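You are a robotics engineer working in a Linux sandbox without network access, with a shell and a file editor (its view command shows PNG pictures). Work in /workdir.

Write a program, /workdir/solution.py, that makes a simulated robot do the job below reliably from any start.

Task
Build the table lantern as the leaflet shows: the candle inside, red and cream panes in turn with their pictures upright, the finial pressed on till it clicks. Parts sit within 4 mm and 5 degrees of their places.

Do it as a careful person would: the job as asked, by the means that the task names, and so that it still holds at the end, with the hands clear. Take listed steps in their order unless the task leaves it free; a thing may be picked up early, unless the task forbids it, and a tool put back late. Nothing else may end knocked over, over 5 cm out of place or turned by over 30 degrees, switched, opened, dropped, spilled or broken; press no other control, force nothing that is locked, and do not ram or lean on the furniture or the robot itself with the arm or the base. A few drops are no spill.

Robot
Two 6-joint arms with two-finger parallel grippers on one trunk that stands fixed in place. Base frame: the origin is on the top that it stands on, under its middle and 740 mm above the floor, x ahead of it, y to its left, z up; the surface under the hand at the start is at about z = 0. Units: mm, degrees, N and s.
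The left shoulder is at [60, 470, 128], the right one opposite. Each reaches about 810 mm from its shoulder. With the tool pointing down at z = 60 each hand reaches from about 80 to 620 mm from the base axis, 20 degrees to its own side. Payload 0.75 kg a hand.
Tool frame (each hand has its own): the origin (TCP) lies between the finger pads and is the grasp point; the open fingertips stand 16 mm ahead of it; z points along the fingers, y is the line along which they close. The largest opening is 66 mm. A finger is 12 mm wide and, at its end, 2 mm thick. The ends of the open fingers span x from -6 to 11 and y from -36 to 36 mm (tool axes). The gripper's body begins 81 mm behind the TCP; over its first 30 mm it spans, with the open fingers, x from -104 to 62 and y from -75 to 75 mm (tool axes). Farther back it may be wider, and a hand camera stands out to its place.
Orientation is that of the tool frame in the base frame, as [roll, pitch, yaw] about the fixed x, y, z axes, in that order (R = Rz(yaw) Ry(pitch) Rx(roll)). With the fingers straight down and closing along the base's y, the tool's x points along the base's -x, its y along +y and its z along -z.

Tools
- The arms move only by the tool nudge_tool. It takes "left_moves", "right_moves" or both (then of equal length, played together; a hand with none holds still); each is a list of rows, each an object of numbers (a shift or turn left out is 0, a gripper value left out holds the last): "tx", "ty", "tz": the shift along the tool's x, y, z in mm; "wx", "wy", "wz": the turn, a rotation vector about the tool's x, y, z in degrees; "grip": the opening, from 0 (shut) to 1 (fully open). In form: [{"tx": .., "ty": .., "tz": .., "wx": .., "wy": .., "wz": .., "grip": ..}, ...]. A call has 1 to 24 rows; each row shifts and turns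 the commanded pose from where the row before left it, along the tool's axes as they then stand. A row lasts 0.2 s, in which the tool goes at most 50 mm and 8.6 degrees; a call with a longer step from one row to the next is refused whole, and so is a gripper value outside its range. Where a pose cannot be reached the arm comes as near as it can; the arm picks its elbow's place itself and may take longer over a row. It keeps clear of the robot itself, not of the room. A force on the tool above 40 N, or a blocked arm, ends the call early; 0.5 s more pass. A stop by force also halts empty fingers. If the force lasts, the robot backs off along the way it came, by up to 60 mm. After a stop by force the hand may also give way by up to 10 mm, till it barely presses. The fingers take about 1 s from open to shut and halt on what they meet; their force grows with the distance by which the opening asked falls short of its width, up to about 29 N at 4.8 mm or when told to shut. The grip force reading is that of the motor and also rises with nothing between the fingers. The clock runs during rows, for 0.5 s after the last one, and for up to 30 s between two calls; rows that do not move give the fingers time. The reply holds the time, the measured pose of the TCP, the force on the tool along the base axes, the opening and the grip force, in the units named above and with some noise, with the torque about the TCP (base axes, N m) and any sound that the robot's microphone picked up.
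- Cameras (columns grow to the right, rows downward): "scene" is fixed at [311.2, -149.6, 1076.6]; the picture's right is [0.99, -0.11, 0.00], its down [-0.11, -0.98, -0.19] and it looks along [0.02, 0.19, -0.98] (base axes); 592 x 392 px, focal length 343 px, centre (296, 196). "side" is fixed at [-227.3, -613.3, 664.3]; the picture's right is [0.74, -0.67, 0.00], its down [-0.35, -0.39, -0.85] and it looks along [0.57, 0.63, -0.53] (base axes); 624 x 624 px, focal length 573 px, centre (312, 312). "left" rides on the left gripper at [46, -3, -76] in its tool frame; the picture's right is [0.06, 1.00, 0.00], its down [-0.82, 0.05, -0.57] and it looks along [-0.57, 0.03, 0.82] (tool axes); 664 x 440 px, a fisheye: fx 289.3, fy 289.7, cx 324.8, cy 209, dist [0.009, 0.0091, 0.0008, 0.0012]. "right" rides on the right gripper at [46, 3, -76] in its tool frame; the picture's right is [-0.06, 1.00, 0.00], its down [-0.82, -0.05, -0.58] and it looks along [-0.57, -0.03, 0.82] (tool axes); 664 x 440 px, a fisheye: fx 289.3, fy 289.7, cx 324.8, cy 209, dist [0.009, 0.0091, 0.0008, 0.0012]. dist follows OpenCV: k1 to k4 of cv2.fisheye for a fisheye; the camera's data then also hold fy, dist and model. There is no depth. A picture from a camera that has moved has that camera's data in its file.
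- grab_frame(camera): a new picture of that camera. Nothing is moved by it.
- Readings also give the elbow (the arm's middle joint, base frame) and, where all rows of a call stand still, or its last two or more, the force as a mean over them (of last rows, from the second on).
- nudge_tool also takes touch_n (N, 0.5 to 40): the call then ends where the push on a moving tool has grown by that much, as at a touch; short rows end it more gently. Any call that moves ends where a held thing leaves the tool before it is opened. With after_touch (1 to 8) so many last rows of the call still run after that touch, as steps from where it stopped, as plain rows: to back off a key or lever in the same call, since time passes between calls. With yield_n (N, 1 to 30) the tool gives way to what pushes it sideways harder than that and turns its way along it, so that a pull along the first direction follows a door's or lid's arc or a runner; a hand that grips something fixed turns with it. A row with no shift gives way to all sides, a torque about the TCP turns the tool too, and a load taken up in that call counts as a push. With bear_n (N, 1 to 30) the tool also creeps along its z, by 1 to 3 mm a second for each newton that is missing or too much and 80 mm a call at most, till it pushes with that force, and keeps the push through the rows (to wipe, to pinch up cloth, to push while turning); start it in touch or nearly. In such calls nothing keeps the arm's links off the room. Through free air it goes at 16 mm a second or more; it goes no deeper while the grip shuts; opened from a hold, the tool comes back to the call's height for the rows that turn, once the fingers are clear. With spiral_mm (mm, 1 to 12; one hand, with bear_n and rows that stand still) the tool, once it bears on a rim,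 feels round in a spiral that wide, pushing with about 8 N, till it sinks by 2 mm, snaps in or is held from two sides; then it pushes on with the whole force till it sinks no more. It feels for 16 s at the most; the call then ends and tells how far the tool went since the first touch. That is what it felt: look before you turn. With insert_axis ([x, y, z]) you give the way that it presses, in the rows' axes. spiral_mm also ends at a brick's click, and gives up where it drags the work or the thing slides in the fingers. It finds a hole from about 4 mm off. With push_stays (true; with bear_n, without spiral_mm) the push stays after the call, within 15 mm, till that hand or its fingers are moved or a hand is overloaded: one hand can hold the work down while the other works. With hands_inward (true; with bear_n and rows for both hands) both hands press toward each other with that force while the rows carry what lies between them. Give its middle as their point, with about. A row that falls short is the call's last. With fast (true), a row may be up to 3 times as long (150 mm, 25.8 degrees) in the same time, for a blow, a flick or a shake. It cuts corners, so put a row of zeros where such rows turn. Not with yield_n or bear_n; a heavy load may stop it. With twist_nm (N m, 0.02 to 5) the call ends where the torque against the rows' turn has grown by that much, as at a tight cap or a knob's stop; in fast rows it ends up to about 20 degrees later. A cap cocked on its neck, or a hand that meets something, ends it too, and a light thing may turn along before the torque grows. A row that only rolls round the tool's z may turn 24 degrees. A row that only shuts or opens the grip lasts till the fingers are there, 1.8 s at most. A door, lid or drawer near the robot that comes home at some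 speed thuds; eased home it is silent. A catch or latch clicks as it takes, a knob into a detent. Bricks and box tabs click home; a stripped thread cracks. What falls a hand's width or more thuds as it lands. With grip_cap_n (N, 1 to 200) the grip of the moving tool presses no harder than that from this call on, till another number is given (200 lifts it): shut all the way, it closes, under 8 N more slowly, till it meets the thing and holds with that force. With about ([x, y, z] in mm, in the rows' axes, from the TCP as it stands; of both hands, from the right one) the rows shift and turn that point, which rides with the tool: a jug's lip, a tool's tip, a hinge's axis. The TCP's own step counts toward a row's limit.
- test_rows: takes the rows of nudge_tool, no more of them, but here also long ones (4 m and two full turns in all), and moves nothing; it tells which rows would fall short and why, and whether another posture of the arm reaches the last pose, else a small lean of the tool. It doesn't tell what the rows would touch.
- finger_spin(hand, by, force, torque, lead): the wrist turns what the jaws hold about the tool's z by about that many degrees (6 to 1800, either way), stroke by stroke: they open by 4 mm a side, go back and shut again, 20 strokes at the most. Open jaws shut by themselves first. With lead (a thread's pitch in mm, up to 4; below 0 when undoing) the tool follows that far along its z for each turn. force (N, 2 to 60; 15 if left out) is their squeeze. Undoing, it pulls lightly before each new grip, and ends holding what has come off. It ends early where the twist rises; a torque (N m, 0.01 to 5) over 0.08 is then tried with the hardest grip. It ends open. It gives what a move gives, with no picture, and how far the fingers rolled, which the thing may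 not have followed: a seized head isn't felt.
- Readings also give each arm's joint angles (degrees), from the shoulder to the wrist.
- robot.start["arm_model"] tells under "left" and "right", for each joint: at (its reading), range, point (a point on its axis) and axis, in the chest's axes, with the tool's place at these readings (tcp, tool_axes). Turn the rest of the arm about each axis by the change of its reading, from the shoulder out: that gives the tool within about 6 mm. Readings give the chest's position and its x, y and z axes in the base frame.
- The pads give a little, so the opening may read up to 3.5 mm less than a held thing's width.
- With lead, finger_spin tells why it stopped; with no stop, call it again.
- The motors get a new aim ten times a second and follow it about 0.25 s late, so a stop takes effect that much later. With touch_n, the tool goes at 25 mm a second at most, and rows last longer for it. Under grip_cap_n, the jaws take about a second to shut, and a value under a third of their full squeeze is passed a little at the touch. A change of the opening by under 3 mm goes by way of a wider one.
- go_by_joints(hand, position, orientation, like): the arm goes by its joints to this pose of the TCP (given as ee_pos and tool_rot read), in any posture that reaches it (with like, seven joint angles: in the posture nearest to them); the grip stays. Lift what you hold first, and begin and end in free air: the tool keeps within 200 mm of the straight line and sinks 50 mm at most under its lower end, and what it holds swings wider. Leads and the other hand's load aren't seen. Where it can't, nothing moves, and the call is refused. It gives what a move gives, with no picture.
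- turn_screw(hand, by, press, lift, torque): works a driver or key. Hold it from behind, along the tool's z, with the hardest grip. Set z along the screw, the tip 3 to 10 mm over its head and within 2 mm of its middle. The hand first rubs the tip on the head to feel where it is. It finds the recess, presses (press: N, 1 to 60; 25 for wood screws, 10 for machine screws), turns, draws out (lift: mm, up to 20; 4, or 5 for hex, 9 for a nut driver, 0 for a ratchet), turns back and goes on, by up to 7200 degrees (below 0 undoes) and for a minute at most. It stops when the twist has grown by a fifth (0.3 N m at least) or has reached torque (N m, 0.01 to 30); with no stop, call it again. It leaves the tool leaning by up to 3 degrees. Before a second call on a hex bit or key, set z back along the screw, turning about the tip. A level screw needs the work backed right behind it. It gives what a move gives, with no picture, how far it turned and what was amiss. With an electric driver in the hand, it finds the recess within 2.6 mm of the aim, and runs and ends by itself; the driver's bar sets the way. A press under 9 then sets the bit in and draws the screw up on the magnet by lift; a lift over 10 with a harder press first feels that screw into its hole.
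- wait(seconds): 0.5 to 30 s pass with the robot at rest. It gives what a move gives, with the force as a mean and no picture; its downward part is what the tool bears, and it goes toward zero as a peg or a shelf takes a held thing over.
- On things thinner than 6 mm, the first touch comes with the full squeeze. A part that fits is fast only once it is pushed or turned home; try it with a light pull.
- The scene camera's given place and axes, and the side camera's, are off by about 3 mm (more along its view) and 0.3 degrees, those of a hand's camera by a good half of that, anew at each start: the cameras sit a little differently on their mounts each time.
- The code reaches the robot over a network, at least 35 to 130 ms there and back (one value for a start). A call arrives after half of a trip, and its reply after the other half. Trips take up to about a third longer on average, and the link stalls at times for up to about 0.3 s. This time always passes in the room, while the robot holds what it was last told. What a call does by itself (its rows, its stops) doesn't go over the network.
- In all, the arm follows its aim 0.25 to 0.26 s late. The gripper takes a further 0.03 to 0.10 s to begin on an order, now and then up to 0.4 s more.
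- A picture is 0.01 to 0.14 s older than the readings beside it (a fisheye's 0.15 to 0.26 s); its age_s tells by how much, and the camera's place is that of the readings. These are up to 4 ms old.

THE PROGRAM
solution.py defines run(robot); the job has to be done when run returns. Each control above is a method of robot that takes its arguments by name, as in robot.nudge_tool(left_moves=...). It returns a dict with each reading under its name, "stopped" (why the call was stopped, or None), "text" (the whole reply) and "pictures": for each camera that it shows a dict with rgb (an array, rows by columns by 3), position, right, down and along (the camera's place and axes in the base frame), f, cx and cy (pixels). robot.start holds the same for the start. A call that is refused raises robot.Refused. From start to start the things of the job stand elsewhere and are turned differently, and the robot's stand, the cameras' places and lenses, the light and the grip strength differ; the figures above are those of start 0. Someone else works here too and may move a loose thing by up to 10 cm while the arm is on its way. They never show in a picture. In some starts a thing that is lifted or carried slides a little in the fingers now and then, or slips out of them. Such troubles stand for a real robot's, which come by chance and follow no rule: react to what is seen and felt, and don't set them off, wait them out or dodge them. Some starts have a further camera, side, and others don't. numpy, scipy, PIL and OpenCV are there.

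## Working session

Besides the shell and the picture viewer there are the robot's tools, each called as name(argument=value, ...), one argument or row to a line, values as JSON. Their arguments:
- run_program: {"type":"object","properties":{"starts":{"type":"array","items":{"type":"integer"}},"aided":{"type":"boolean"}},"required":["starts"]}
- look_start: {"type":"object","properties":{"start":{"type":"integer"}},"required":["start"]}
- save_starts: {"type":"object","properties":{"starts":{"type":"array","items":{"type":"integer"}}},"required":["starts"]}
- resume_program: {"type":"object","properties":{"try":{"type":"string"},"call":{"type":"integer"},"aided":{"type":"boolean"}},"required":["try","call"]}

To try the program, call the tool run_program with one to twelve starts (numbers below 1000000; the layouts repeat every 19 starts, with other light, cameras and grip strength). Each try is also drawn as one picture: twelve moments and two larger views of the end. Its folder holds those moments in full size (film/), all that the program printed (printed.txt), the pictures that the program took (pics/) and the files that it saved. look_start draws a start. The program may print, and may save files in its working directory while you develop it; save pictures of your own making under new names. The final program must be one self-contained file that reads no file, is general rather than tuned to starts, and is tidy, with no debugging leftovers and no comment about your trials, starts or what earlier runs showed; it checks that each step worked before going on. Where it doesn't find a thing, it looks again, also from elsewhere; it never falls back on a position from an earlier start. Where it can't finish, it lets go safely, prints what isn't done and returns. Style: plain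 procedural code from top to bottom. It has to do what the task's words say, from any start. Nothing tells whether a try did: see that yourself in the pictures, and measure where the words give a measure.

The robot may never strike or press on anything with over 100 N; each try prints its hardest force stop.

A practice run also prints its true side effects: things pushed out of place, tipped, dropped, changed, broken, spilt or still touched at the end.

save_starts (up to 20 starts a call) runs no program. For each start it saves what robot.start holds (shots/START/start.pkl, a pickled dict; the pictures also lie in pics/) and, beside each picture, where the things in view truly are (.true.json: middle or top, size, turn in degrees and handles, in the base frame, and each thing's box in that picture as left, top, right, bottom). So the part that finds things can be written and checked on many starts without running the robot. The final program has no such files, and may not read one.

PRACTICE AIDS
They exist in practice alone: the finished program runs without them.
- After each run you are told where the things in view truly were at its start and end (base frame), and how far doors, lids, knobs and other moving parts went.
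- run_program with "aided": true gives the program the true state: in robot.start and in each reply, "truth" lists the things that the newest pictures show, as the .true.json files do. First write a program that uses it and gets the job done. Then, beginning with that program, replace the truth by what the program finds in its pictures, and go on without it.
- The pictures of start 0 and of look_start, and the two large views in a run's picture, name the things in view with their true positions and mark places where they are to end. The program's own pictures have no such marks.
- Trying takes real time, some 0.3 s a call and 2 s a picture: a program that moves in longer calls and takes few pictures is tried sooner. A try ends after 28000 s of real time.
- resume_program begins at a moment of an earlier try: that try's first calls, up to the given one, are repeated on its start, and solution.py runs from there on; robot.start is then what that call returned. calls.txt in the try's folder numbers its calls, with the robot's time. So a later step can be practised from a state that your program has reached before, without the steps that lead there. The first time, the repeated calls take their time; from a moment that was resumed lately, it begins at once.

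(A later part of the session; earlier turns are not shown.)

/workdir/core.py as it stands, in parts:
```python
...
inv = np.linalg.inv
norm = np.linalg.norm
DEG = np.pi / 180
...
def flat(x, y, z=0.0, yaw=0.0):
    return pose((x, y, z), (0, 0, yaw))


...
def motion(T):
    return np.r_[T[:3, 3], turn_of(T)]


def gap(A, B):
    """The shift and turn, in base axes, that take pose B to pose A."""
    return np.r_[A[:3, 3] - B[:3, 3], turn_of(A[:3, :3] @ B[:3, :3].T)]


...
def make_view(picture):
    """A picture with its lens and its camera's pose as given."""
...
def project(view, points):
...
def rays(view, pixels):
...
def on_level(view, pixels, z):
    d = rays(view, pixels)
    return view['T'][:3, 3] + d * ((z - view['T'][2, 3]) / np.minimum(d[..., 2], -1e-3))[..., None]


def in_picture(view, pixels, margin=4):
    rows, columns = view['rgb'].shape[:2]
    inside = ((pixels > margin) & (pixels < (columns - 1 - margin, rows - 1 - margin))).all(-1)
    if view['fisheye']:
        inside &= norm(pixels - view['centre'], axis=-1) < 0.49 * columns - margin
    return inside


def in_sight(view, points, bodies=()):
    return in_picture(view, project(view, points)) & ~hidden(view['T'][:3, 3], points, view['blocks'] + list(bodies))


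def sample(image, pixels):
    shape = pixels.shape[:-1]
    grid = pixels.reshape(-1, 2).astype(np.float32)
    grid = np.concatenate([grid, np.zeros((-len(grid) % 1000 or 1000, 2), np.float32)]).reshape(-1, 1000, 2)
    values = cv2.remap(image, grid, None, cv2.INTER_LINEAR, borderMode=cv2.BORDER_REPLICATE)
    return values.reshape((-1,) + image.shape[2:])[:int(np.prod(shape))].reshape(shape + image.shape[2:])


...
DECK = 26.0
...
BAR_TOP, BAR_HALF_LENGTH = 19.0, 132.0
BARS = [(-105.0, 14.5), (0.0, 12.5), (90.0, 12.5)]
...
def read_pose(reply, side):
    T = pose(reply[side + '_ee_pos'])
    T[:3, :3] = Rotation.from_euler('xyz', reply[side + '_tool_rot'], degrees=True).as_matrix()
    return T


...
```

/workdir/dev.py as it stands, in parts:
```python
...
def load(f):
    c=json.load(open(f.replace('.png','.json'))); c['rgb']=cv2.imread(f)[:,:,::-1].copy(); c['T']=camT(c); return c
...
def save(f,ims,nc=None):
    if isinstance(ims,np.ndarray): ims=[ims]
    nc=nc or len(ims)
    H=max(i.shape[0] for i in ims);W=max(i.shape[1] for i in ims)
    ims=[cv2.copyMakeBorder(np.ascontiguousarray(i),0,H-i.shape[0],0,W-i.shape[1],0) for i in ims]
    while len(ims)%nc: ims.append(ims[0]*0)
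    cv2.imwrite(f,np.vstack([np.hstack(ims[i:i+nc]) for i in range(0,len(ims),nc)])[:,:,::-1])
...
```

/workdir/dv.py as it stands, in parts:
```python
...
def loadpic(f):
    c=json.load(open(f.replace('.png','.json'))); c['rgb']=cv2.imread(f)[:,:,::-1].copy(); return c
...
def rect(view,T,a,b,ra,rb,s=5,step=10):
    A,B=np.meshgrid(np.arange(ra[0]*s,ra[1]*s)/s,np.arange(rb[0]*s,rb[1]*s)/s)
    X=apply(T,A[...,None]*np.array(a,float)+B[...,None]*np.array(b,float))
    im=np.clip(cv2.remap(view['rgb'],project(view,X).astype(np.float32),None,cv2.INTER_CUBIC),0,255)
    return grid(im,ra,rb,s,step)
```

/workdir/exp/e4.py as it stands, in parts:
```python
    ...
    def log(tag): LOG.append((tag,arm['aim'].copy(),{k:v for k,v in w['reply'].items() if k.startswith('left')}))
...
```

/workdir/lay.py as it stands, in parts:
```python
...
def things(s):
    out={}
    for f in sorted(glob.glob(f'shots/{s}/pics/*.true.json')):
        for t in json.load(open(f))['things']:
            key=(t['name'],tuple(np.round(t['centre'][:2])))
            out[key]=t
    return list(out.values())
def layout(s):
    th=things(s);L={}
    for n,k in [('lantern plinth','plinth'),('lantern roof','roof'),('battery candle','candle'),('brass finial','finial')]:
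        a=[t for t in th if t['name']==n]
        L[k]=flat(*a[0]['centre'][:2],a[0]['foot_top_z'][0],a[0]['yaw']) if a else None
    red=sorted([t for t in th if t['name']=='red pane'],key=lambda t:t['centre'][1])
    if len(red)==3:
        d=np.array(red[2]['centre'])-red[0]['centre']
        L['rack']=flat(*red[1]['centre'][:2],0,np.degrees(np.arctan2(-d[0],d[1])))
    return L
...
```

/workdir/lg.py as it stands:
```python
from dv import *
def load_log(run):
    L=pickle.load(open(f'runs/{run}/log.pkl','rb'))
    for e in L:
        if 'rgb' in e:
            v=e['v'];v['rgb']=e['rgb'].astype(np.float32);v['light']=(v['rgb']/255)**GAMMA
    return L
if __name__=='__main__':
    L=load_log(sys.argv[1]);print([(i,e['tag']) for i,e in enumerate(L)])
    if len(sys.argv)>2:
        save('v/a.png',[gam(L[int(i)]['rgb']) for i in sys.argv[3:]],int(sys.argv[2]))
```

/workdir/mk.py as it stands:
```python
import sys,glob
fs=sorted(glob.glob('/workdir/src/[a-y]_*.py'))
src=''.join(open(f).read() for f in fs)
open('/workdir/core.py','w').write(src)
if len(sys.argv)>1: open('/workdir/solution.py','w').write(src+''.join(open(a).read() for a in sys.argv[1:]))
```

```bash
cd /workdir; cat > st1.py <<'E'
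from lay import *
S=list(range(19))+list(range(100,140))
def chroma(c): 
    c=np.maximum(c,4.);return np.stack([np.log(c[...,0]/c[...,1]),np.log(c[...,2]/c[...,1]),np.log(c.mean(-1))],-1)
out={}
crops={'battery candle':[],'brass finial':[]}
for s in S:
  for cam in('scene','right','left'):
    f=f'shots/{s}/pics/000_{cam}.png';v=make_view(loadpic(f));tr=json.load(open(f.replace('.png','.true.json')))['things']
    H,W=v['rgb'].shape[:2];px=np.stack(np.meshgrid(np.arange(0,W,3),np.arange(0,H,3)),-1).reshape(-1,2).astype(float)
    P=on_level(v,px,0);m=(P[:,0]>0)&(P[:,0]<450)&(abs(P[:,1])<480)&in_picture(v,px)
    c=chroma(sample(v['rgb'],px[m]));c=c[(abs(c[:,0])<.3)&(abs(c[:,1]+.1)<.35)];c=c[c[:,2]>np.percentile(c[:,2],40)];white=np.median(c,0)
    out.setdefault((cam,'white'),[]).append(white)
    for t in tr:
        if 'box' in t and t['name'] in('battery candle','brass finial','lantern roof','lantern plinth'):
            x0,y0,x1,y1=t['box'];w,h=x1-x0,y1-y0
            c=chroma(v['rgb'][y0+h//4:y1-h//4+1,x0+w//4:x1-w//4+1]).reshape(-1,3)
            out.setdefault((cam,t['name']),[]).append(np.median(c,0)-white)
            if t['name'] in crops and cam=='scene':
                cx,cy=(x0+x1)//2,(y0+y1)//2;crops[t['name']].append(cv2.resize(v['rgb'][cy-14:cy+14,cx-14:cx+14].astype(np.uint8),None,fx=3,fy=3,interpolation=cv2.INTER_CUBIC))
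for k in sorted(out): a=np.array(out[k]);print(k,len(a),*np.percentile(a,[3,50,97],axis=0))
save('v/a.png',crops['battery candle'][:36]+crops['brass finial'][:36],12)
E
python3 st1.py
```

```text
('left', 'battery candle') 30 [nan nan nan] [nan nan nan] [nan nan nan]
('left', 'brass finial') 23 [nan nan nan] [nan nan nan] [nan nan nan]
('left', 'lantern plinth') 59 [nan nan nan] [nan nan nan] [nan nan nan]
('left', 'lantern roof') 52 [nan nan nan] [nan nan nan] [nan nan nan]
('left', 'white') 59 [-0.11 -0.24  4.67] [ 0.02 -0.19  4.87] [ 0.11 -0.14  5.02]
('right', 'battery candle') 21 [nan nan nan] [nan nan nan] [nan nan nan]
('right', 'brass finial') 30 [nan nan nan] [nan nan nan] [nan nan nan]
('right', 'lantern plinth') 45 [nan nan nan] [nan nan nan] [nan nan nan]
('right', 'lantern roof') 59 [nan nan nan] [nan nan nan] [nan nan nan]
('right', 'white') 59 [ 0.01 -0.2   4.56] [ 0.05 -0.16  4.78] [ 0.11 -0.12  5.04]
('scene', 'battery candle') 58 [-0.03 -0.16 -0.14] [ 0.04 -0.11  0.45] [ 0.08 -0.09  0.57]
('scene', 'brass finial') 57 [ 0.15 -1.03 -1.  ] [ 0.23 -0.75 -0.73] [ 0.29 -0.41 -0.38]
('scene', 'lantern plinth') 59 [ 0.1  -0.23 -1.02] [ 0.41 -0.1  -0.54] [ 0.59 -0.   -0.07]
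('scene', 'lantern roof') 59 [ 0.05 -0.26 -0.84] [ 0.93 -0.22 -0.63] [ 1.06 -0.03 -0.5 ]
('scene', 'white') 59 [-0.   -0.19  4.68] [ 0.05 -0.17  4.85] [ 0.1  -0.12  4.99]
numpy/_core/fromnumeric.py:3860: RuntimeWarning: Mean of empty slice.
  return _methods._mean(a, axis=axis, dtype=dtype,
numpy/_core/_methods.py:136: RuntimeWarning: invalid value encountered in divide
  ret = um.true_divide(
```

View /workdir/v/a.png

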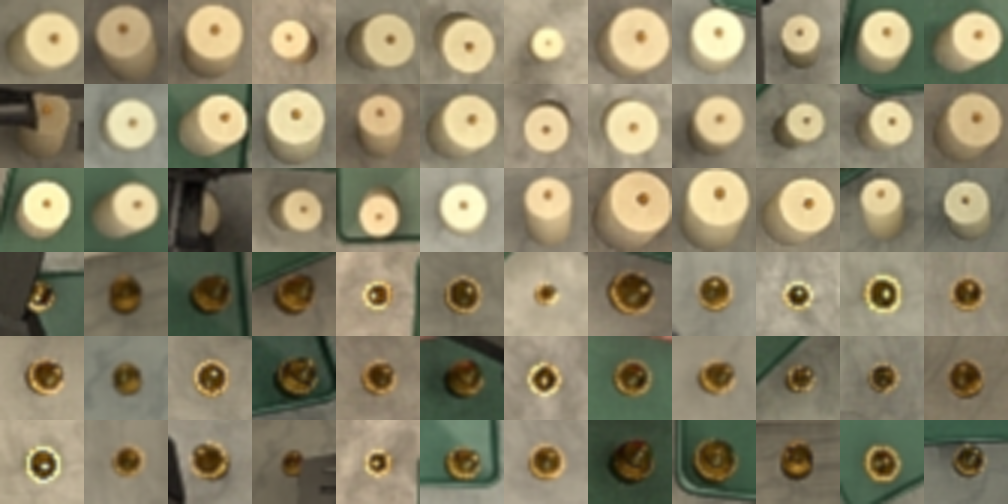

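```bash
cd /workdir; cat > st2.py <<'E'
from lay import *
ims=[]
for s in (1,4,7,13,16,108):
    L=layout(s);K=L['rack']
    v=make_view(loadpic(f'shots/{s}/pics/000_scene.png'))
    ims.append(rect(v,K,(1,0,0),(0,-1,0),(-420,420),(-260,800),s=0.6,step=100))
save('v/a.png',ims,3)
ims=[]
for s in (1,4,7,13):
    L=layout(s);K=L['rack']
    v=make_view(loadpic(f'shots/{s}/pics/000_side.png'))
    ims.append(v['rgb'].astype(np.uint8))
save('v/b.png',ims,2)
E
python3 st2.py
```

```text
(no output)
```

View /workdir/v/a.png

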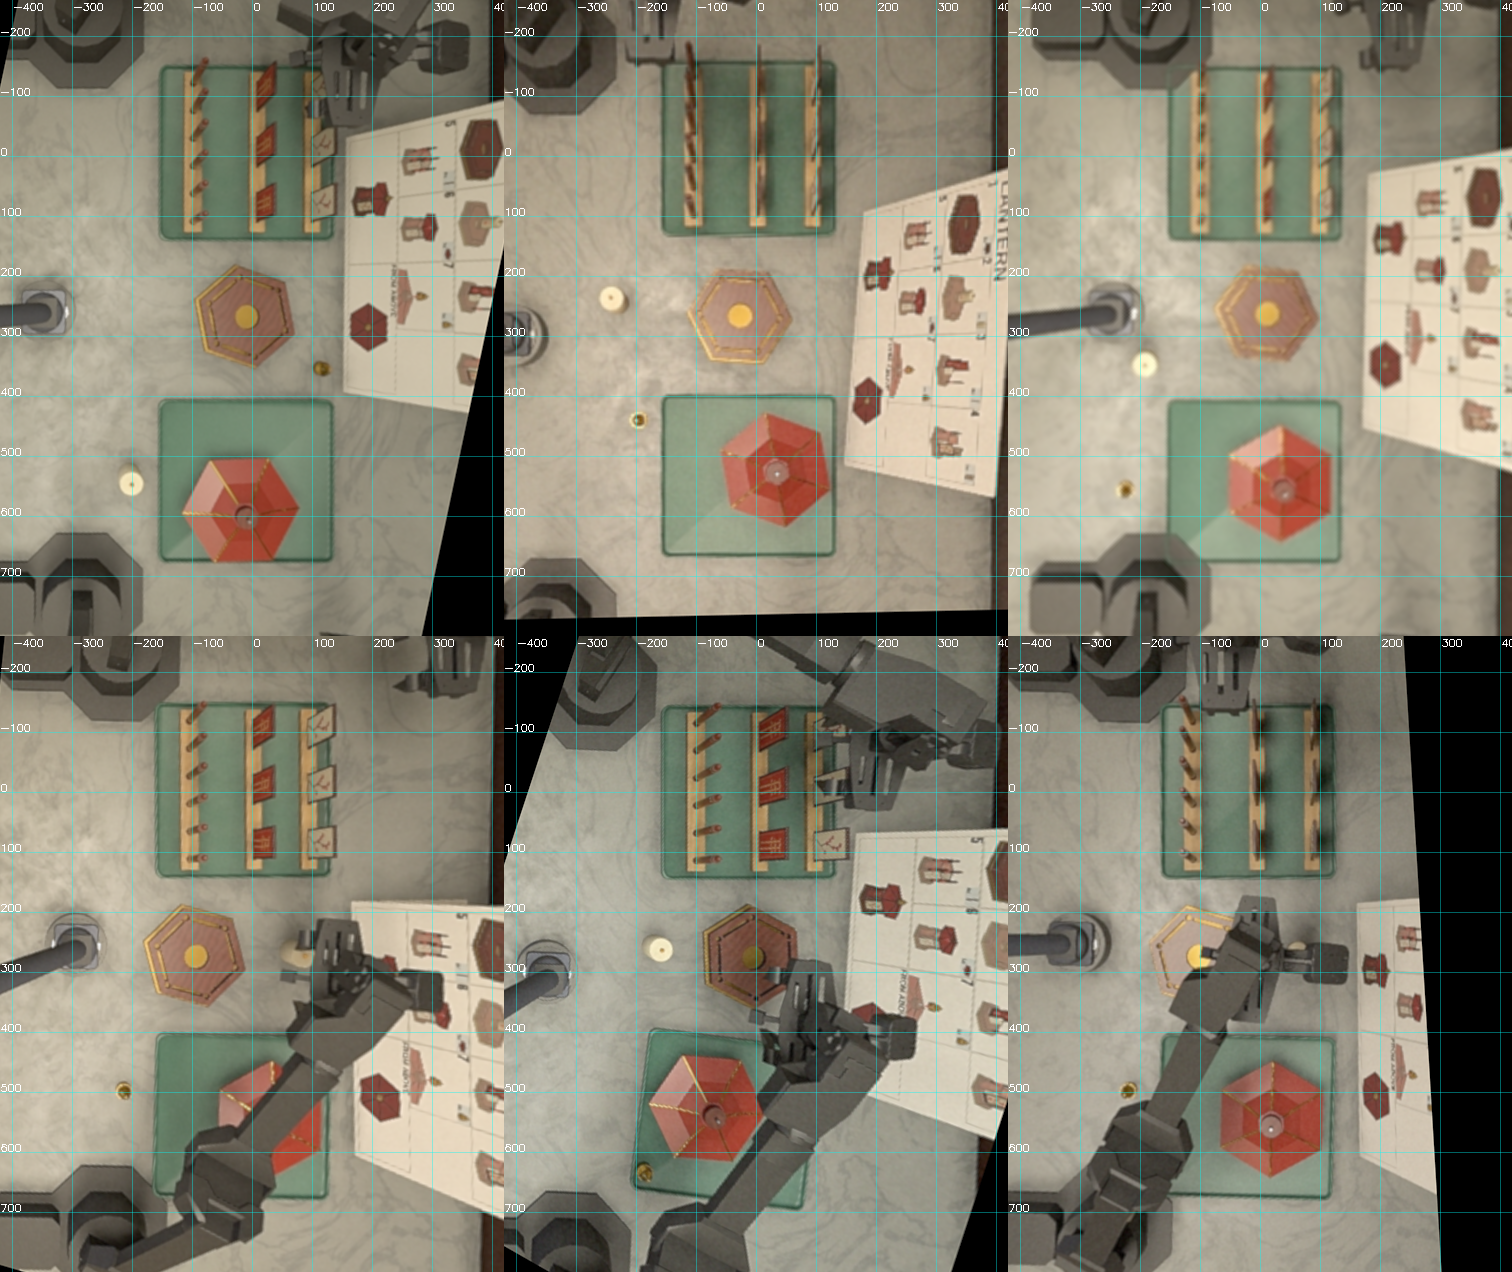

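```bash
cd /workdir; cat > st3.py <<'E'
from lay import *
a=make_view(loadpic('shots/0/pics/000_side.png'));b=make_view(loadpic('shots/0/pics/000_scene.png'))
def tri(p,q):
    d1,d2=rays(a,np.array(p,float)),rays(b,np.array(q,float));o1,o2=a['T'][:3,3],b['T'][:3,3]
    t=np.linalg.lstsq(np.c_[d1,-d2],o2-o1,rcond=None)[0];return o1+t[0]*d1,o2+t[1]*d2
print(tri((481,394),(364,286)),tri((553,235),(451,287)),tri((371,175),(422,116)))
E
python3 st3.py
cat > src/g_find.py <<'E'
# ---------------------------------------------------------------- finding things by their colours
# A picture is laid out as a map of the table at a thing's height. The thing is where the map has
# its colour within its shape and not around it.

MAP_STEP, MAP_CORNER, MAP_SIZE = 2.5, np.array([-150.0, -560.0]), (320, 448)
MAP_POINTS = MAP_CORNER + MAP_STEP * np.stack(np.indices(MAP_SIZE), -1)
ROUND_THINGS = {'plinth': (DECK, 68, 92, 104), 'roof': (28, 78, 102, 114), 'candle': (57, 15, 24, 32), 'finial': (16, 10, 17, 24)}


def ramp(value, low, high):
    return np.clip((value - low) / (high - low), 0, 1)


def tints(view):
    """Each pixel's redness, blueness and brightness, as logarithms relative to the table's."""
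    if 'tints' not in view:
        rgb = np.maximum(view['rgb'], 4)
        tint = np.log(np.stack([rgb[..., 0] / rgb[..., 1], rgb[..., 2] / rgb[..., 1], rgb.mean(2)], -1))
        pixels = project(view, np.insert(MAP_POINTS[60:240:3, 40:-40:3].reshape(-1, 2), 2, 0, axis=1))
        table = sample(tint, pixels[in_picture(view, pixels)])
        table = table[(np.abs(table[:, 0] - 0.05) < 0.12) & (np.abs(table[:, 1] + 0.17) < 0.14) & (table[:, 2] > 4.3)]
        view['tints'] = tint - (np.median(table, 0) if len(table) > 200 else (0.05, -0.17, 4.85)).astype(np.float32) if len(table) > 200 else tint - np.float32([0.05, -0.17, 4.85])
    return np.moveaxis(view['tints'], 2, 0)


def likeness(view, name):
    red, blue, bright = tints(view)
    if name == 'plinth':
        return ramp(red, 0.05, 0.15) * ramp(red, 0.85, 0.7) * ramp(bright, 0.25, 0.1)
    if name == 'roof':
        return ramp(red, 0.2, 0.75)
    if name == 'finial':
        return ramp(blue, -0.2, -0.55) * ramp(red + blue / 2, 0.25, 0.05)
    if name == 'tray':
        return ramp(red, -0.08, -0.2) * ramp(bright, -1.5, -1.1)
    return ramp(bright, -0.1, 0.5) * ramp(blue, 0.0, -0.08) * ramp(blue, -0.45, -0.3)


def match(views, name, z, shapes, bodies=()):
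    """For each place on the map, how well the best of the shapes (inside, around) fits, and which."""
    points = np.insert(MAP_POINTS.reshape(-1, 2), 2, z, axis=1)
    total, weight = np.zeros((len(shapes),) + MAP_SIZE), np.zeros((len(shapes),) + MAP_SIZE)
    for view in views:
        seen = in_sight(view, points, bodies).reshape(MAP_SIZE).astype(np.float32)
        like = seen * sample(likeness(view, name).astype(np.float32), project(view, points)).reshape(MAP_SIZE)
        for k, masks in enumerate(shapes):
            sums = [[cv2.filter2D(image, -1, mask / np.float32(mask.sum()), borderType=cv2.BORDER_CONSTANT)
                     for image in (like, seen)] for mask in masks]
            (inside, inside_seen), (around, around_seen) = sums
            trust = ramp(np.minimum(inside_seen, around_seen), 0.3, 0.8)
            total[k] += trust * (inside / np.maximum(inside_seen, 0.1) - around / np.maximum(around_seen, 0.1))
            weight[k] += trust
    score = total / np.maximum(weight, 1)
    return score.max(0), score.argmax(0)


def shape_grid(reach, yaw=0.0):
    steps = np.arange(-int(reach / MAP_STEP), int(reach / MAP_STEP) + 1) * MAP_STEP
    x, y = np.meshgrid(steps, steps, indexing='ij')
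    c, s = np.cos(yaw * DEG), np.sin(yaw * DEG)
    return c * x + s * y, c * y - s * x


def round_places(views, name, bodies=(), count=5):
    """The likeliest places of a round thing, best first, each as (score, place)."""
    z, inner, near, far = ROUND_THINGS[name]
    r = np.hypot(*shape_grid(far))
    score = match(views, name, z, [(r <= inner, (r >= near) & (r <= far))], bodies)[0]
    places = []
    for _ in range(count):
        best = np.unravel_index(score.argmax(), MAP_SIZE)
        places.append((score[best], MAP_POINTS[best]))
        score[norm(MAP_POINTS - MAP_POINTS[best], axis=2) < near] = -1
    return places


def best_turned(views, name, z, shape, reach, allowed):
    """The score and pose of a thing that stands about square to the robot."""
    yaws = np.arange(-21, 22, 3)
    score, which = match(views, name, z, [shape(*shape_grid(reach, yaw)) for yaw in yaws])
    best = np.unravel_index(np.where(allowed, score, -1).argmax(), MAP_SIZE)
    return score[best], flat(*MAP_POINTS[best], 0, yaws[which[best]])


def tray_shape(x, y):
    edge = np.maximum(np.abs(x + 17) - 145, np.abs(y) - 143)
    bars = np.any([(np.abs(x - at) < half) & (np.abs(y) < BAR_HALF_LENGTH) for at, half in BARS], 0)
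    return (edge < 0) & ~bars & ((edge > -12) | (np.abs(y) > 80)), ((edge > 0) & (edge < 12)) | bars


def leaflet_shape(x, y):
    return (np.abs(y) < 200) & (x > 0) & (x < 15), (np.abs(y) < 200) & (x < 0) & (x > -15)


E
python3 - <<'E'
import re
s=open('/workdir/src/g_find.py').read()
a=s.index("        view['tints'] = tint - (np");b=s.index("\n",a)
s=s[:a]+"        view['tints'] = tint - np.float32(np.median(table, 0) if len(table) > 200 else USUAL_TABLE)"+s[b:]
s=s.replace("table[(np.abs(table[:, 0] - 0.05) < 0.12) & (np.abs(table[:, 1] + 0.17) < 0.14) & (table[:, 2] > 4.3)]","table[(np.abs(table - USUAL_TABLE) < (0.12, 0.14, 0.55)).all(1)]")
s=s.replace("\n\n\ndef ramp","\nUSUAL_TABLE = (0.05, -0.17, 4.85)\n\n\ndef ramp")
open('/workdir/src/g_find.py','w').write(s)
E
python3 mk.py; cat > st4.py <<'E'
from lay import *
S=list(range(19))+list(range(100,140))
for s in S:
    L=layout(s);v=make_view(loadpic(f'shots/{s}/pics/000_scene.png'));t=time.time();out=''
    for n in ROUND_THINGS:
        p=round_places([v],n,count=12)
        if L[n] is None: continue
        d=[norm(q-L[n][:2,3]) for sc,q in p];k=int(np.argmin(d))
        out+=' %s r%d d%3.0f %.2f/%.2f%s'%(n[:3],k,d[k],p[k][0],p[0 if k else 1][0],'!' if k or d[k]>15 else ' ')
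    sc,K=best_turned([v],'tray',8,tray_shape,230,MAP_POINTS[...,1]>0);g=gap(K,L['rack'])
    sl,F=best_turned([v],'leaflet',0,leaflet_shape,210,MAP_POINTS[...,0]>K[0,3]+100)
    print(s,out,'rack %.2f %.0f %.0f %.0f'%(sc,*g[[0,1,5]]),'leaf %.2f %.0f %.0f %.0f'%(sl,*motion(inv(L['rack'])@F)[[0,1,5]]),'%.1f'%(time.time()-t))
E
python3 st4.py
```

```text
(array([ 505.78, -238.43,   15.9 ]), array([ 506.45, -239.4 ,   16.11])) (array([ 650.29, -233.52,  271.15]), array([ 654.76, -240.98,  273.91])) (array([659.88, 184.31, 266.5 ]), array([666.12, 177.32, 266.42]))
0  pli r0 d 14 0.98/0.52  roo r0 d  7 0.87/0.25  can r4 d112 0.05/0.06! fin r0 d  0 0.69/0.62  rack 0.62 4 -5 0 leaf 0.02 169 -132 0 1.0
1  pli r0 d  7 1.00/0.51  roo r0 d  8 0.88/0.33  can r0 d  3 0.92/0.10  fin r0 d  3 0.98/0.62  rack 0.66 4 2 0 leaf 0.04 159 -142 -3 0.9
2  pli r0 d 12 0.99/0.39  roo r0 d  9 0.90/0.60  can r0 d  2 0.84/0.17  fin r0 d  4 0.99/0.80  rack 0.59 2 0 0 leaf 0.03 169 -288 3 1.0
3  pli r0 d  4 0.99/0.46  roo r0 d 11 0.76/0.56  can r0 d  6 0.94/0.10  fin r0 d  6 0.97/0.78  rack 0.61 10 2 1 leaf 0.04 179 -230 -2 0.9
4  pli r0 d  8 1.00/0.51  roo r0 d 12 0.88/0.11  can r0 d  9 0.79/0.23  fin r1 d 11 0.57/0.58! rack 0.72 4 10 0 leaf 0.02 209 -165 -18 0.9
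5  pli r0 d 18 1.00/0.51! roo r0 d 13 0.89/0.43  can r0 d 11 0.96/0.14  fin r0 d 12 0.87/0.72  rack 0.65 -1 10 0 leaf 0.04 152 -200 -3 0.9
6  pli r0 d  4 0.99/0.27  roo r0 d 27 0.76/0.21! can r0 d 10 0.94/0.11  fin r1 d261 0.61/0.61! rack 0.67 9 0 0 leaf 0.04 172 -248 0 0.9
7  pli r0 d  3 1.00/0.47  roo r0 d 10 0.86/0.18  can r0 d  5 0.91/0.18  fin r0 d  4 0.73/0.57  rack 0.63 6 2 0 leaf 0.04 389 -95 -3 0.9
8  pli r0 d  5 1.00/0.30  roo r1 d 17 0.35/0.39! can r0 d  3 0.95/0.15  fin r0 d  4 0.95/0.66  rack 0.65 6 2 1 leaf 0.06 175 -136 -5 0.9
9  pli r0 d 20 1.00/0.39! roo r0 d  3 0.89/0.52  can r0 d  9 0.95/0.19  fin r0 d 10 0.92/0.81  rack 0.63 -8 -8 0 leaf 0.03 366 -368 12 0.9
10  pli r0 d 10 0.88/0.50  roo r0 d 20 0.87/0.13! can r0 d 13 0.68/0.27  fin r4 d 11 0.57/0.68! rack 0.64 4 -10 0 leaf 0.04 176 -232 0 0.9
11  pli r0 d  8 1.00/0.45  roo r0 d 13 0.90/0.18  can r0 d  7 0.93/0.30  fin r0 d  8 0.81/0.60  rack 0.67 9 5 0 leaf 0.02 272 -322 0 0.9
12  pli r0 d  6 1.00/0.51  roo r0 d  8 0.88/0.41  can r0 d  2 0.86/0.12  fin r0 d  3 0.90/0.68  rack 0.67 4 2 0 leaf 0.04 172 -222 -6 0.9
13  pli r0 d  8 1.00/0.43  roo r0 d  9 0.35/0.25  can r3 d  5 0.08/0.13! fin r0 d  3 0.90/0.65  rack 0.65 -2 2 1 leaf 0.02 240 -370 19 0.9
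14  pli r0 d  3 0.99/0.50  roo r0 d  7 0.88/0.16  can r0 d  2 0.90/0.09  fin r0 d  8 0.94/0.58  rack 0.70 2 -5 0 leaf 0.06 172 -265 0 0.9
15  pli r0 d  8 1.00/0.41  roo r0 d  6 0.90/0.42  can r0 d  0 0.92/0.17  fin r0 d  1 0.76/0.75  rack 0.64 2 -2 0 leaf 0.03 176 -302 -3 0.9
16  pli r0 d 16 0.97/0.52! roo r0 d  4 0.86/0.47  can r0 d  2 0.91/0.23  fin r0 d  2 0.97/0.80  rack 0.60 2 -2 0 leaf 0.07 158 -264 -3 0.9
17  pli r0 d  6 1.00/0.57  roo r0 d  7 0.87/0.25  can r0 d  6 0.85/0.14  fin r0 d  4 0.94/0.62  rack 0.64 -4 -2 0 leaf 0.06 99 -105 -21 0.9
18  pli r0 d  3 1.00/0.32  roo r0 d 19 0.51/0.26! can r0 d  6 0.80/0.11  fin r0 d  8 0.99/0.63  rack 0.63 9 0 0 leaf 0.04 179 -292 3 0.9
100  pli r1 d 59 0.29/0.50! roo r0 d  9 0.89/0.13  can r0 d  3 0.94/0.34  fin r0 d  4 0.71/0.59  rack 0.63 4 2 0 leaf 0.04 159 -182 -3 0.8
101  pli r0 d  8 1.00/0.49  roo r0 d 19 0.88/0.25! can r0 d 10 0.93/0.13  fin r0 d 10 0.93/0.61  rack 0.70 6 5 0 leaf 0.03 172 -240 0 0.9
102  pli r0 d 13 1.00/0.54  roo r0 d 11 0.88/0.45  can r0 d  6 0.96/0.14  fin r0 d  7 0.95/0.71  rack 0.62 4 5 0 leaf 0.07 179 -222 0 0.8
103  pli r0 d  8 0.97/0.26  roo r0 d 55 0.46/0.13! can r0 d  9 0.93/0.14  fin r0 d  7 0.84/0.59  rack 0.63 6 -6 1 leaf 0.07 172 -146 -5 0.8
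104  pli r0 d 10 1.00/0.53  roo r0 d  6 0.88/0.43  can r0 d  9 0.95/0.19  fin r0 d  6 0.82/0.74  rack 0.63 -4 -2 0 leaf 0.03 236 -380 -3 0.9
105  pli r0 d  8 0.99/0.54  roo r0 d  8 0.88/0.61  can r0 d  5 0.92/0.11  fin r0 d  3 0.96/0.84  rack 0.62 4 2 0 leaf 0.05 174 -220 -3 0.9
106  pli r0 d  5 0.98/0.50  roo r0 d  7 0.88/0.17  can r0 d  4 0.88/0.22  fin r1 d  7 0.55/0.63! rack 0.67 4 0 0 leaf 0.01 289 -310 3 0.9
107  pli r0 d 10 1.00/0.52  roo r0 d  5 0.88/0.38  can r0 d  7 0.87/0.10  fin r0 d  5 0.92/0.64  rack 0.67 -1 -2 0 leaf 0.04 176 -110 -3 0.9
108  pli r0 d 21 0.56/0.48! roo r0 d  2 0.89/0.13  can r9 d127 0.06/0.16! fin r0 d  4 0.94/0.72  rack 0.64 -2 -3 1 leaf 0.04 164 -388 1 0.8
109  pli r0 d  5 0.96/0.32  roo r0 d 19 0.80/0.15! can r0 d  5 0.80/0.18  fin r0 d  2 0.80/0.57  rack 0.65 4 -2 0 leaf 0.04 179 -262 0 0.9
110  pli r0 d  6 1.00/0.51  roo r0 d  6 0.86/0.12  can r0 d  5 0.88/0.26  fin r0 d  4 0.63/0.58  rack 0.72 -1 5 0 leaf 0.04 169 -295 -3 0.8
111  pli r0 d  5 1.00/0.52  roo r0 d 10 0.87/0.35  can r0 d  4 0.82/0.10  fin r0 d  4 0.95/0.66  rack 0.67 4 -4 0 leaf 0.05 163 -266 -3 0.9
112  pli r0 d  2 1.00/0.53  roo r0 d 14 0.89/0.30  can r0 d  5 0.80/0.22  fin r0 d  4 0.92/0.65  rack 0.63 6 0 0 leaf 0.06 129 -52 -21 0.8
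113  pli r0 d 10 1.00/0.35  roo r1 d 20 0.34/0.40! can r0 d  8 0.93/0.10  fin r0 d  8 0.95/0.78  rack 0.60 4 5 0 leaf 0.02 266 -282 3 0.8
114  pli r0 d 22 0.88/0.30! roo r1 d 13 0.33/0.47! can r0 d  5 0.91/0.14  fin r0 d  5 0.98/0.90  rack 0.60 4 -5 0 leaf 0.03 174 -278 0 0.9
115  pli r0 d 17 1.00/0.44! roo r0 d  4 0.86/0.41  can r0 d  9 0.92/0.11  fin r0 d 14 0.98/0.76  rack 0.63 -8 -2 0 leaf 0.04 144 -165 -3 0.9
116  pli r0 d  8 1.00/0.49  roo r0 d  9 0.86/0.57  can r0 d  4 0.81/0.17  fin r0 d  4 0.91/0.83  rack 0.69 6 -5 0 leaf 0.04 172 -298 3 0.9
117  pli r0 d  8 1.00/0.36  roo r0 d 19 0.89/0.46! can r0 d 10 0.93/0.17  fin r0 d 10 0.82/0.77  rack 0.61 12 -5 1 leaf 0.06 184 -235 -2 0.9
118  pli r0 d  8 1.00/0.49  roo r0 d  8 0.87/0.33  can r0 d  2 0.84/0.18  fin r1 d  1 0.65/0.68! rack 0.69 2 -2 0 leaf 0.02 164 -295 -6 0.8
119  pli r0 d 10 1.00/0.49  roo r0 d  7 0.89/0.36  can r0 d  5 0.96/0.27  fin r0 d  5 0.91/0.66  rack 0.70 -1 5 0 leaf 0.05 156 -88 0 0.8
120  pli r0 d 18 0.57/0.52! roo r0 d  7 0.87/0.12  can r0 d  2 0.70/0.14  fin r1 d  4 0.75/0.94! rack 0.68 -1 2 0 leaf 0.05 162 -248 0 0.8
121  pli r0 d 13 1.00/0.36  roo r0 d  0 0.90/0.44  can r0 d  8 0.96/0.22  fin r0 d  8 0.84/0.73  rack 0.64 -4 -2 0 leaf 0.03 172 -65 0 0.8
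122  pli r0 d  5 1.00/0.34  roo r0 d  7 0.90/0.49  can r0 d  4 0.94/0.15  fin r0 d  2 0.84/0.80  rack 0.62 8 -4 1 leaf 0.06 175 -146 -5 0.8
123  pli r0 d 10 1.00/0.55  roo r0 d  2 0.87/0.42  can r0 d  4 0.95/0.15  fin r1 d  5 0.70/0.78! rack 0.63 -1 0 0 leaf 0.02 336 -462 -3 0.9
124  pli r0 d  9 0.98/0.59  roo r0 d 13 0.88/0.65  can r0 d  5 0.93/0.16  fin r0 d  6 0.97/0.82  rack 0.63 6 -5 0 leaf 0.04 184 -145 -3 0.9
125  pli r0 d  2 1.00/0.56  roo r0 d 10 0.88/0.20  can r0 d  4 0.85/0.15  fin r0 d  2 0.79/0.65  rack 0.60 4 0 0 leaf 0.02 274 -362 0 0.9
126  pli r0 d 11 0.93/0.52  roo r1 d 48 0.28/0.48! can r0 d 17 0.26/0.14! fin r0 d  8 0.96/0.85  rack 0.57 4 -10 0 leaf 0.05 176 -205 -6 0.9
127  pli r0 d 17 1.00/0.44! roo r0 d 15 0.38/0.33! can r0 d 10 0.22/0.13  fin r0 d 12 0.86/0.73  rack 0.64 -5 7 1 leaf 0.02 336 -427 4 1.0
128  pli r0 d  2 1.00/0.34  roo r0 d 13 0.89/0.30  can r0 d  7 0.94/0.15  fin r0 d  6 0.98/0.65  rack 0.65 9 2 0 leaf 0.02 269 -230 0 0.9
129  pli r0 d 11 1.00/0.38  roo r0 d  6 0.89/0.45  can r0 d  5 0.95/0.18  fin r0 d  5 0.92/0.72  rack 0.66 -1 2 0 leaf 0.02 252 -255 -3 1.0
130  pli r0 d 10 1.00/0.41  roo r0 d  7 0.89/0.12  can r0 d  8 0.83/0.13  fin r0 d 11 0.64/0.58  rack 0.72 -8 4 0 leaf 0.05 148 -258 -3 1.0
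131  pli r0 d  1 1.00/0.27  roo r0 d 49 0.46/0.23! can r2 d146 0.08/0.22! fin r0 d  4 0.70/0.66  rack 0.66 4 2 0 leaf 0.02 189 -270 0 0.9
132  pli r0 d  8 0.99/0.33  roo r0 d 33 0.58/0.17! can r0 d  4 0.84/0.08  fin r0 d  4 0.97/0.60  rack 0.70 4 2 0 leaf 0.03 174 -302 3 0.9
133  pli r1 d 67 0.28/0.33! roo r0 d  8 0.85/0.18  can r0 d  1 0.85/0.08  fin r0 d  4 0.92/0.50  rack 0.69 2 0 0 leaf 0.03 166 -270 0 0.9
134  pli r0 d  7 0.96/0.28  roo r1 d 26 0.44/0.48! can r0 d  4 0.69/0.15  fin r0 d143 0.81/0.54! rack 0.57 9 -2 0 leaf 0.03 164 -165 -3 0.9
135  pli r0 d 18 0.97/0.52! roo r0 d 25 0.56/0.49! can r0 d  5 0.86/0.23  fin r0 d  4 0.95/0.81  rack 0.61 -1 -2 0 leaf 0.04 159 -210 6 0.9
136  pli r0 d  2 1.00/0.53  roo r0 d  6 0.87/0.25  can r0 d  4 0.93/0.15  fin r0 d  5 0.70/0.61  rack 0.70 0 5 1 leaf 0.05 169 -224 -2 0.9
137  pli r0 d 11 1.00/0.51  roo r0 d  6 0.86/0.34  can r0 d  5 0.81/0.11  fin r0 d  6 0.87/0.65  rack 0.67 -4 -5 0 leaf 0.02 159 -308 -6 1.0
138  pli r0 d 21 0.91/0.27! roo r0 d 30 0.63/0.25! can r0 d  4 0.95/0.26  fin r0 d  4 0.81/0.74  rack 0.69 -4 0 0 leaf 0.05 152 -205 -3 0.9
139  pli r0 d  2 1.00/0.51  roo r0 d 12 0.88/0.29  can r0 d  3 0.95/0.10  fin r0 d  4 0.99/0.62  rack 0.65 4 2 0 leaf 0.04 166 -250 0 1.0
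```

```bash
cd /workdir; python3 - <<'E'
from lg import *
L=load_log('006_start0');i=[k for k,e in enumerate(L) if e['tag']=='obs'][0];a=L[i]['rgb']
L=load_log('006_start15');j=[k for k,e in enumerate(L) if e['tag']=='under']
v=make_view(loadpic('shots/0/pics/000_left.png'));st=pickle.load(open('shots/0/start.pkl','rb'));T=read_pose(st,'left')
r=rect(v,T,(0,1,0),(0,0,1),(-80,80),(-70,25),s=4,step=10)
save('v/a.png',[gam(a),gam(L[j[0]]['rgb']),gam(L[j[1]]['rgb']),r],2)
E
```

```text
(no output)
```

View /workdir/v/a.png

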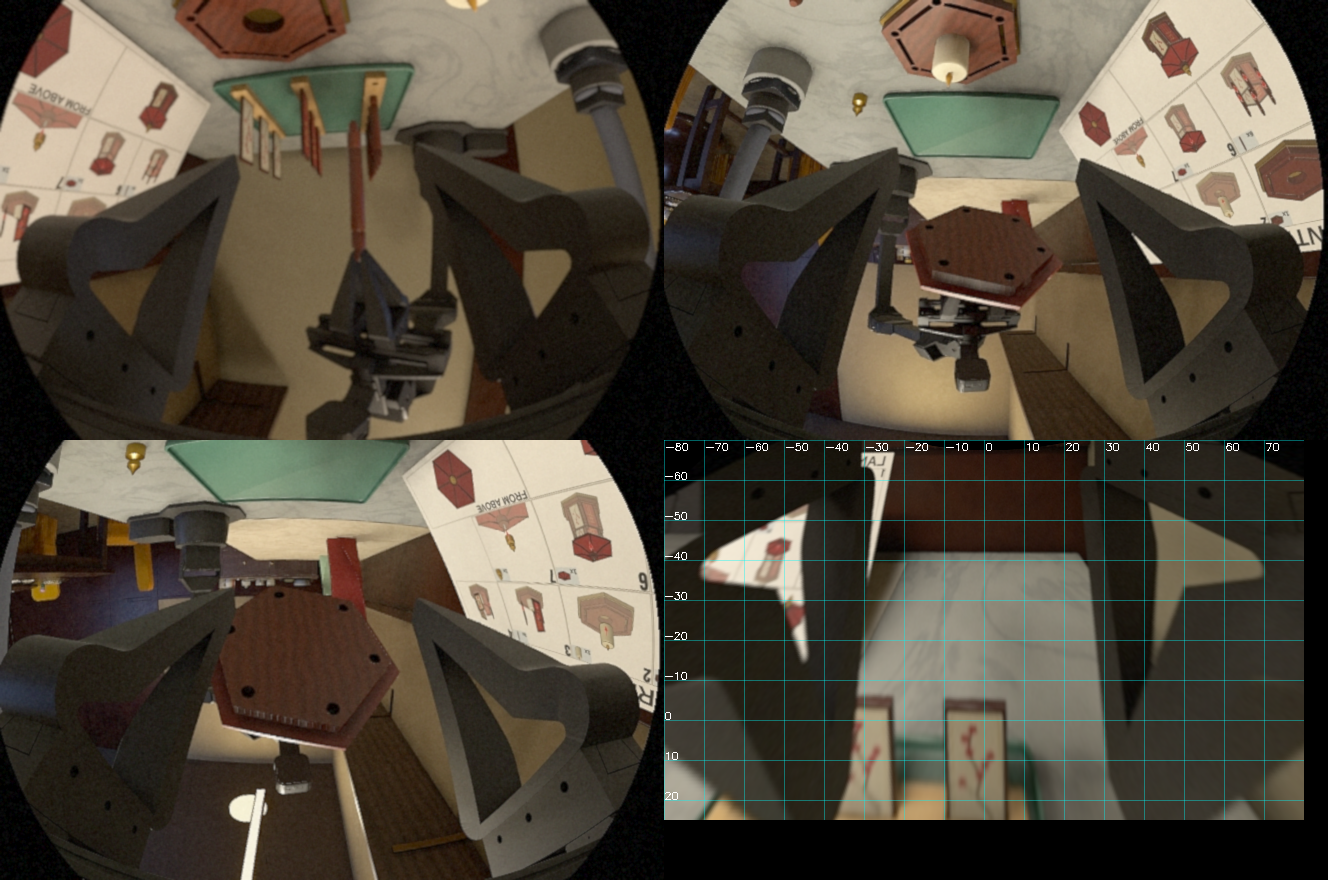

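```bash
cd /workdir; grep -n -i "heard" runs/006_start15/printed.txt | cut -c1-250 | head -5; sed -n '/^74 /,/^46 /p' runs/006_start15/printed.txt | cut -c1-150; grep -i -A3 "^time" runs/006_start15/printed.txt | head -5;  grep -i "click" runs/006_start15/printed.txt | cut -c1-200
```

```text
61:56 [ 1.51  0.12 59.51] [0.9, 0.0, 9.4] None ['stopped', 'text', 'time', 'heard', 'truth', 'pictures']
74 [-0.25 -0.57 74.87] [0.8, 0.5, 2.6] None ['stopped', 'text', 'time', 'truth', 'pictures']
72 [ 0.43 -0.15 72.47] [-0.1, 0.8, 3.7] None ['stopped', 'text', 'time', 'truth', 'pictures']
70 [ 0.62 -0.05 72.37] [0.0, 0.1, 8.0] None ['stopped', 'text', 'time', 'truth', 'pictures']
68 [ 0.91  0.15 72.29] [0.4, -0.9, 13.5] None ['stopped', 'text', 'time', 'truth', 'pictures']
66 [ 0.91  0.15 72.2 ] [-2.5, -1.5, 16.7] None ['stopped', 'text', 'time', 'truth', 'pictures']
64 [ 1.66  0.69 66.11] [2.8, 2.0, 3.8] None ['stopped', 'text', 'time', 'truth', 'pictures']
62 [ 1.25  0.4  64.21] [2.2, 1.2, 4.2] None ['stopped', 'text', 'time', 'truth', 'pictures']
60 [ 1.13  0.21 61.7 ] [2.0, 1.5, 3.5] None ['stopped', 'text', 'time', 'truth', 'pictures']
58 [ 1.12  0.42 60.51] [0.7, 0.5, 5.3] None ['stopped', 'text', 'time', 'truth', 'pictures']
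56 [ 1.51  0.12 59.51] [0.9, 0.0, 9.4] None ['stopped', 'text', 'time', 'heard', 'truth', 'pictures']
54 [ 1.51  0.12 59.42] [-4.2, -2.2, 18.6] None ['stopped', 'text', 'time', 'truth', 'pictures']
52 [ 1.6   0.24 59.43] [-4.9, -3.1, 20.4] None ['stopped', 'text', 'time', 'truth', 'pictures']
50 [ 1.69  0.24 58.85] [-6.7, -4.5, 23.4] None ['stopped', 'text', 'time', 'truth', 'pictures']
48 [ 2.07  0.46 58.07] [-6.8, -5.8, 23.7] None ['stopped', 'text', 'time', 'truth', 'pictures']
46 [ 2.36  0.67 57.59] [-8.1, -7.1, 25.2] None ['stopped', 'text', 'time', 'truth', 'pictures']
time: 163.1
left_ee_pos: [301.6, 251.1, 261.2]
left_tool_rot: [179.7, 19.1, 89.9]
left_contact_force: [-0.3, 0.9, -1.2]
```

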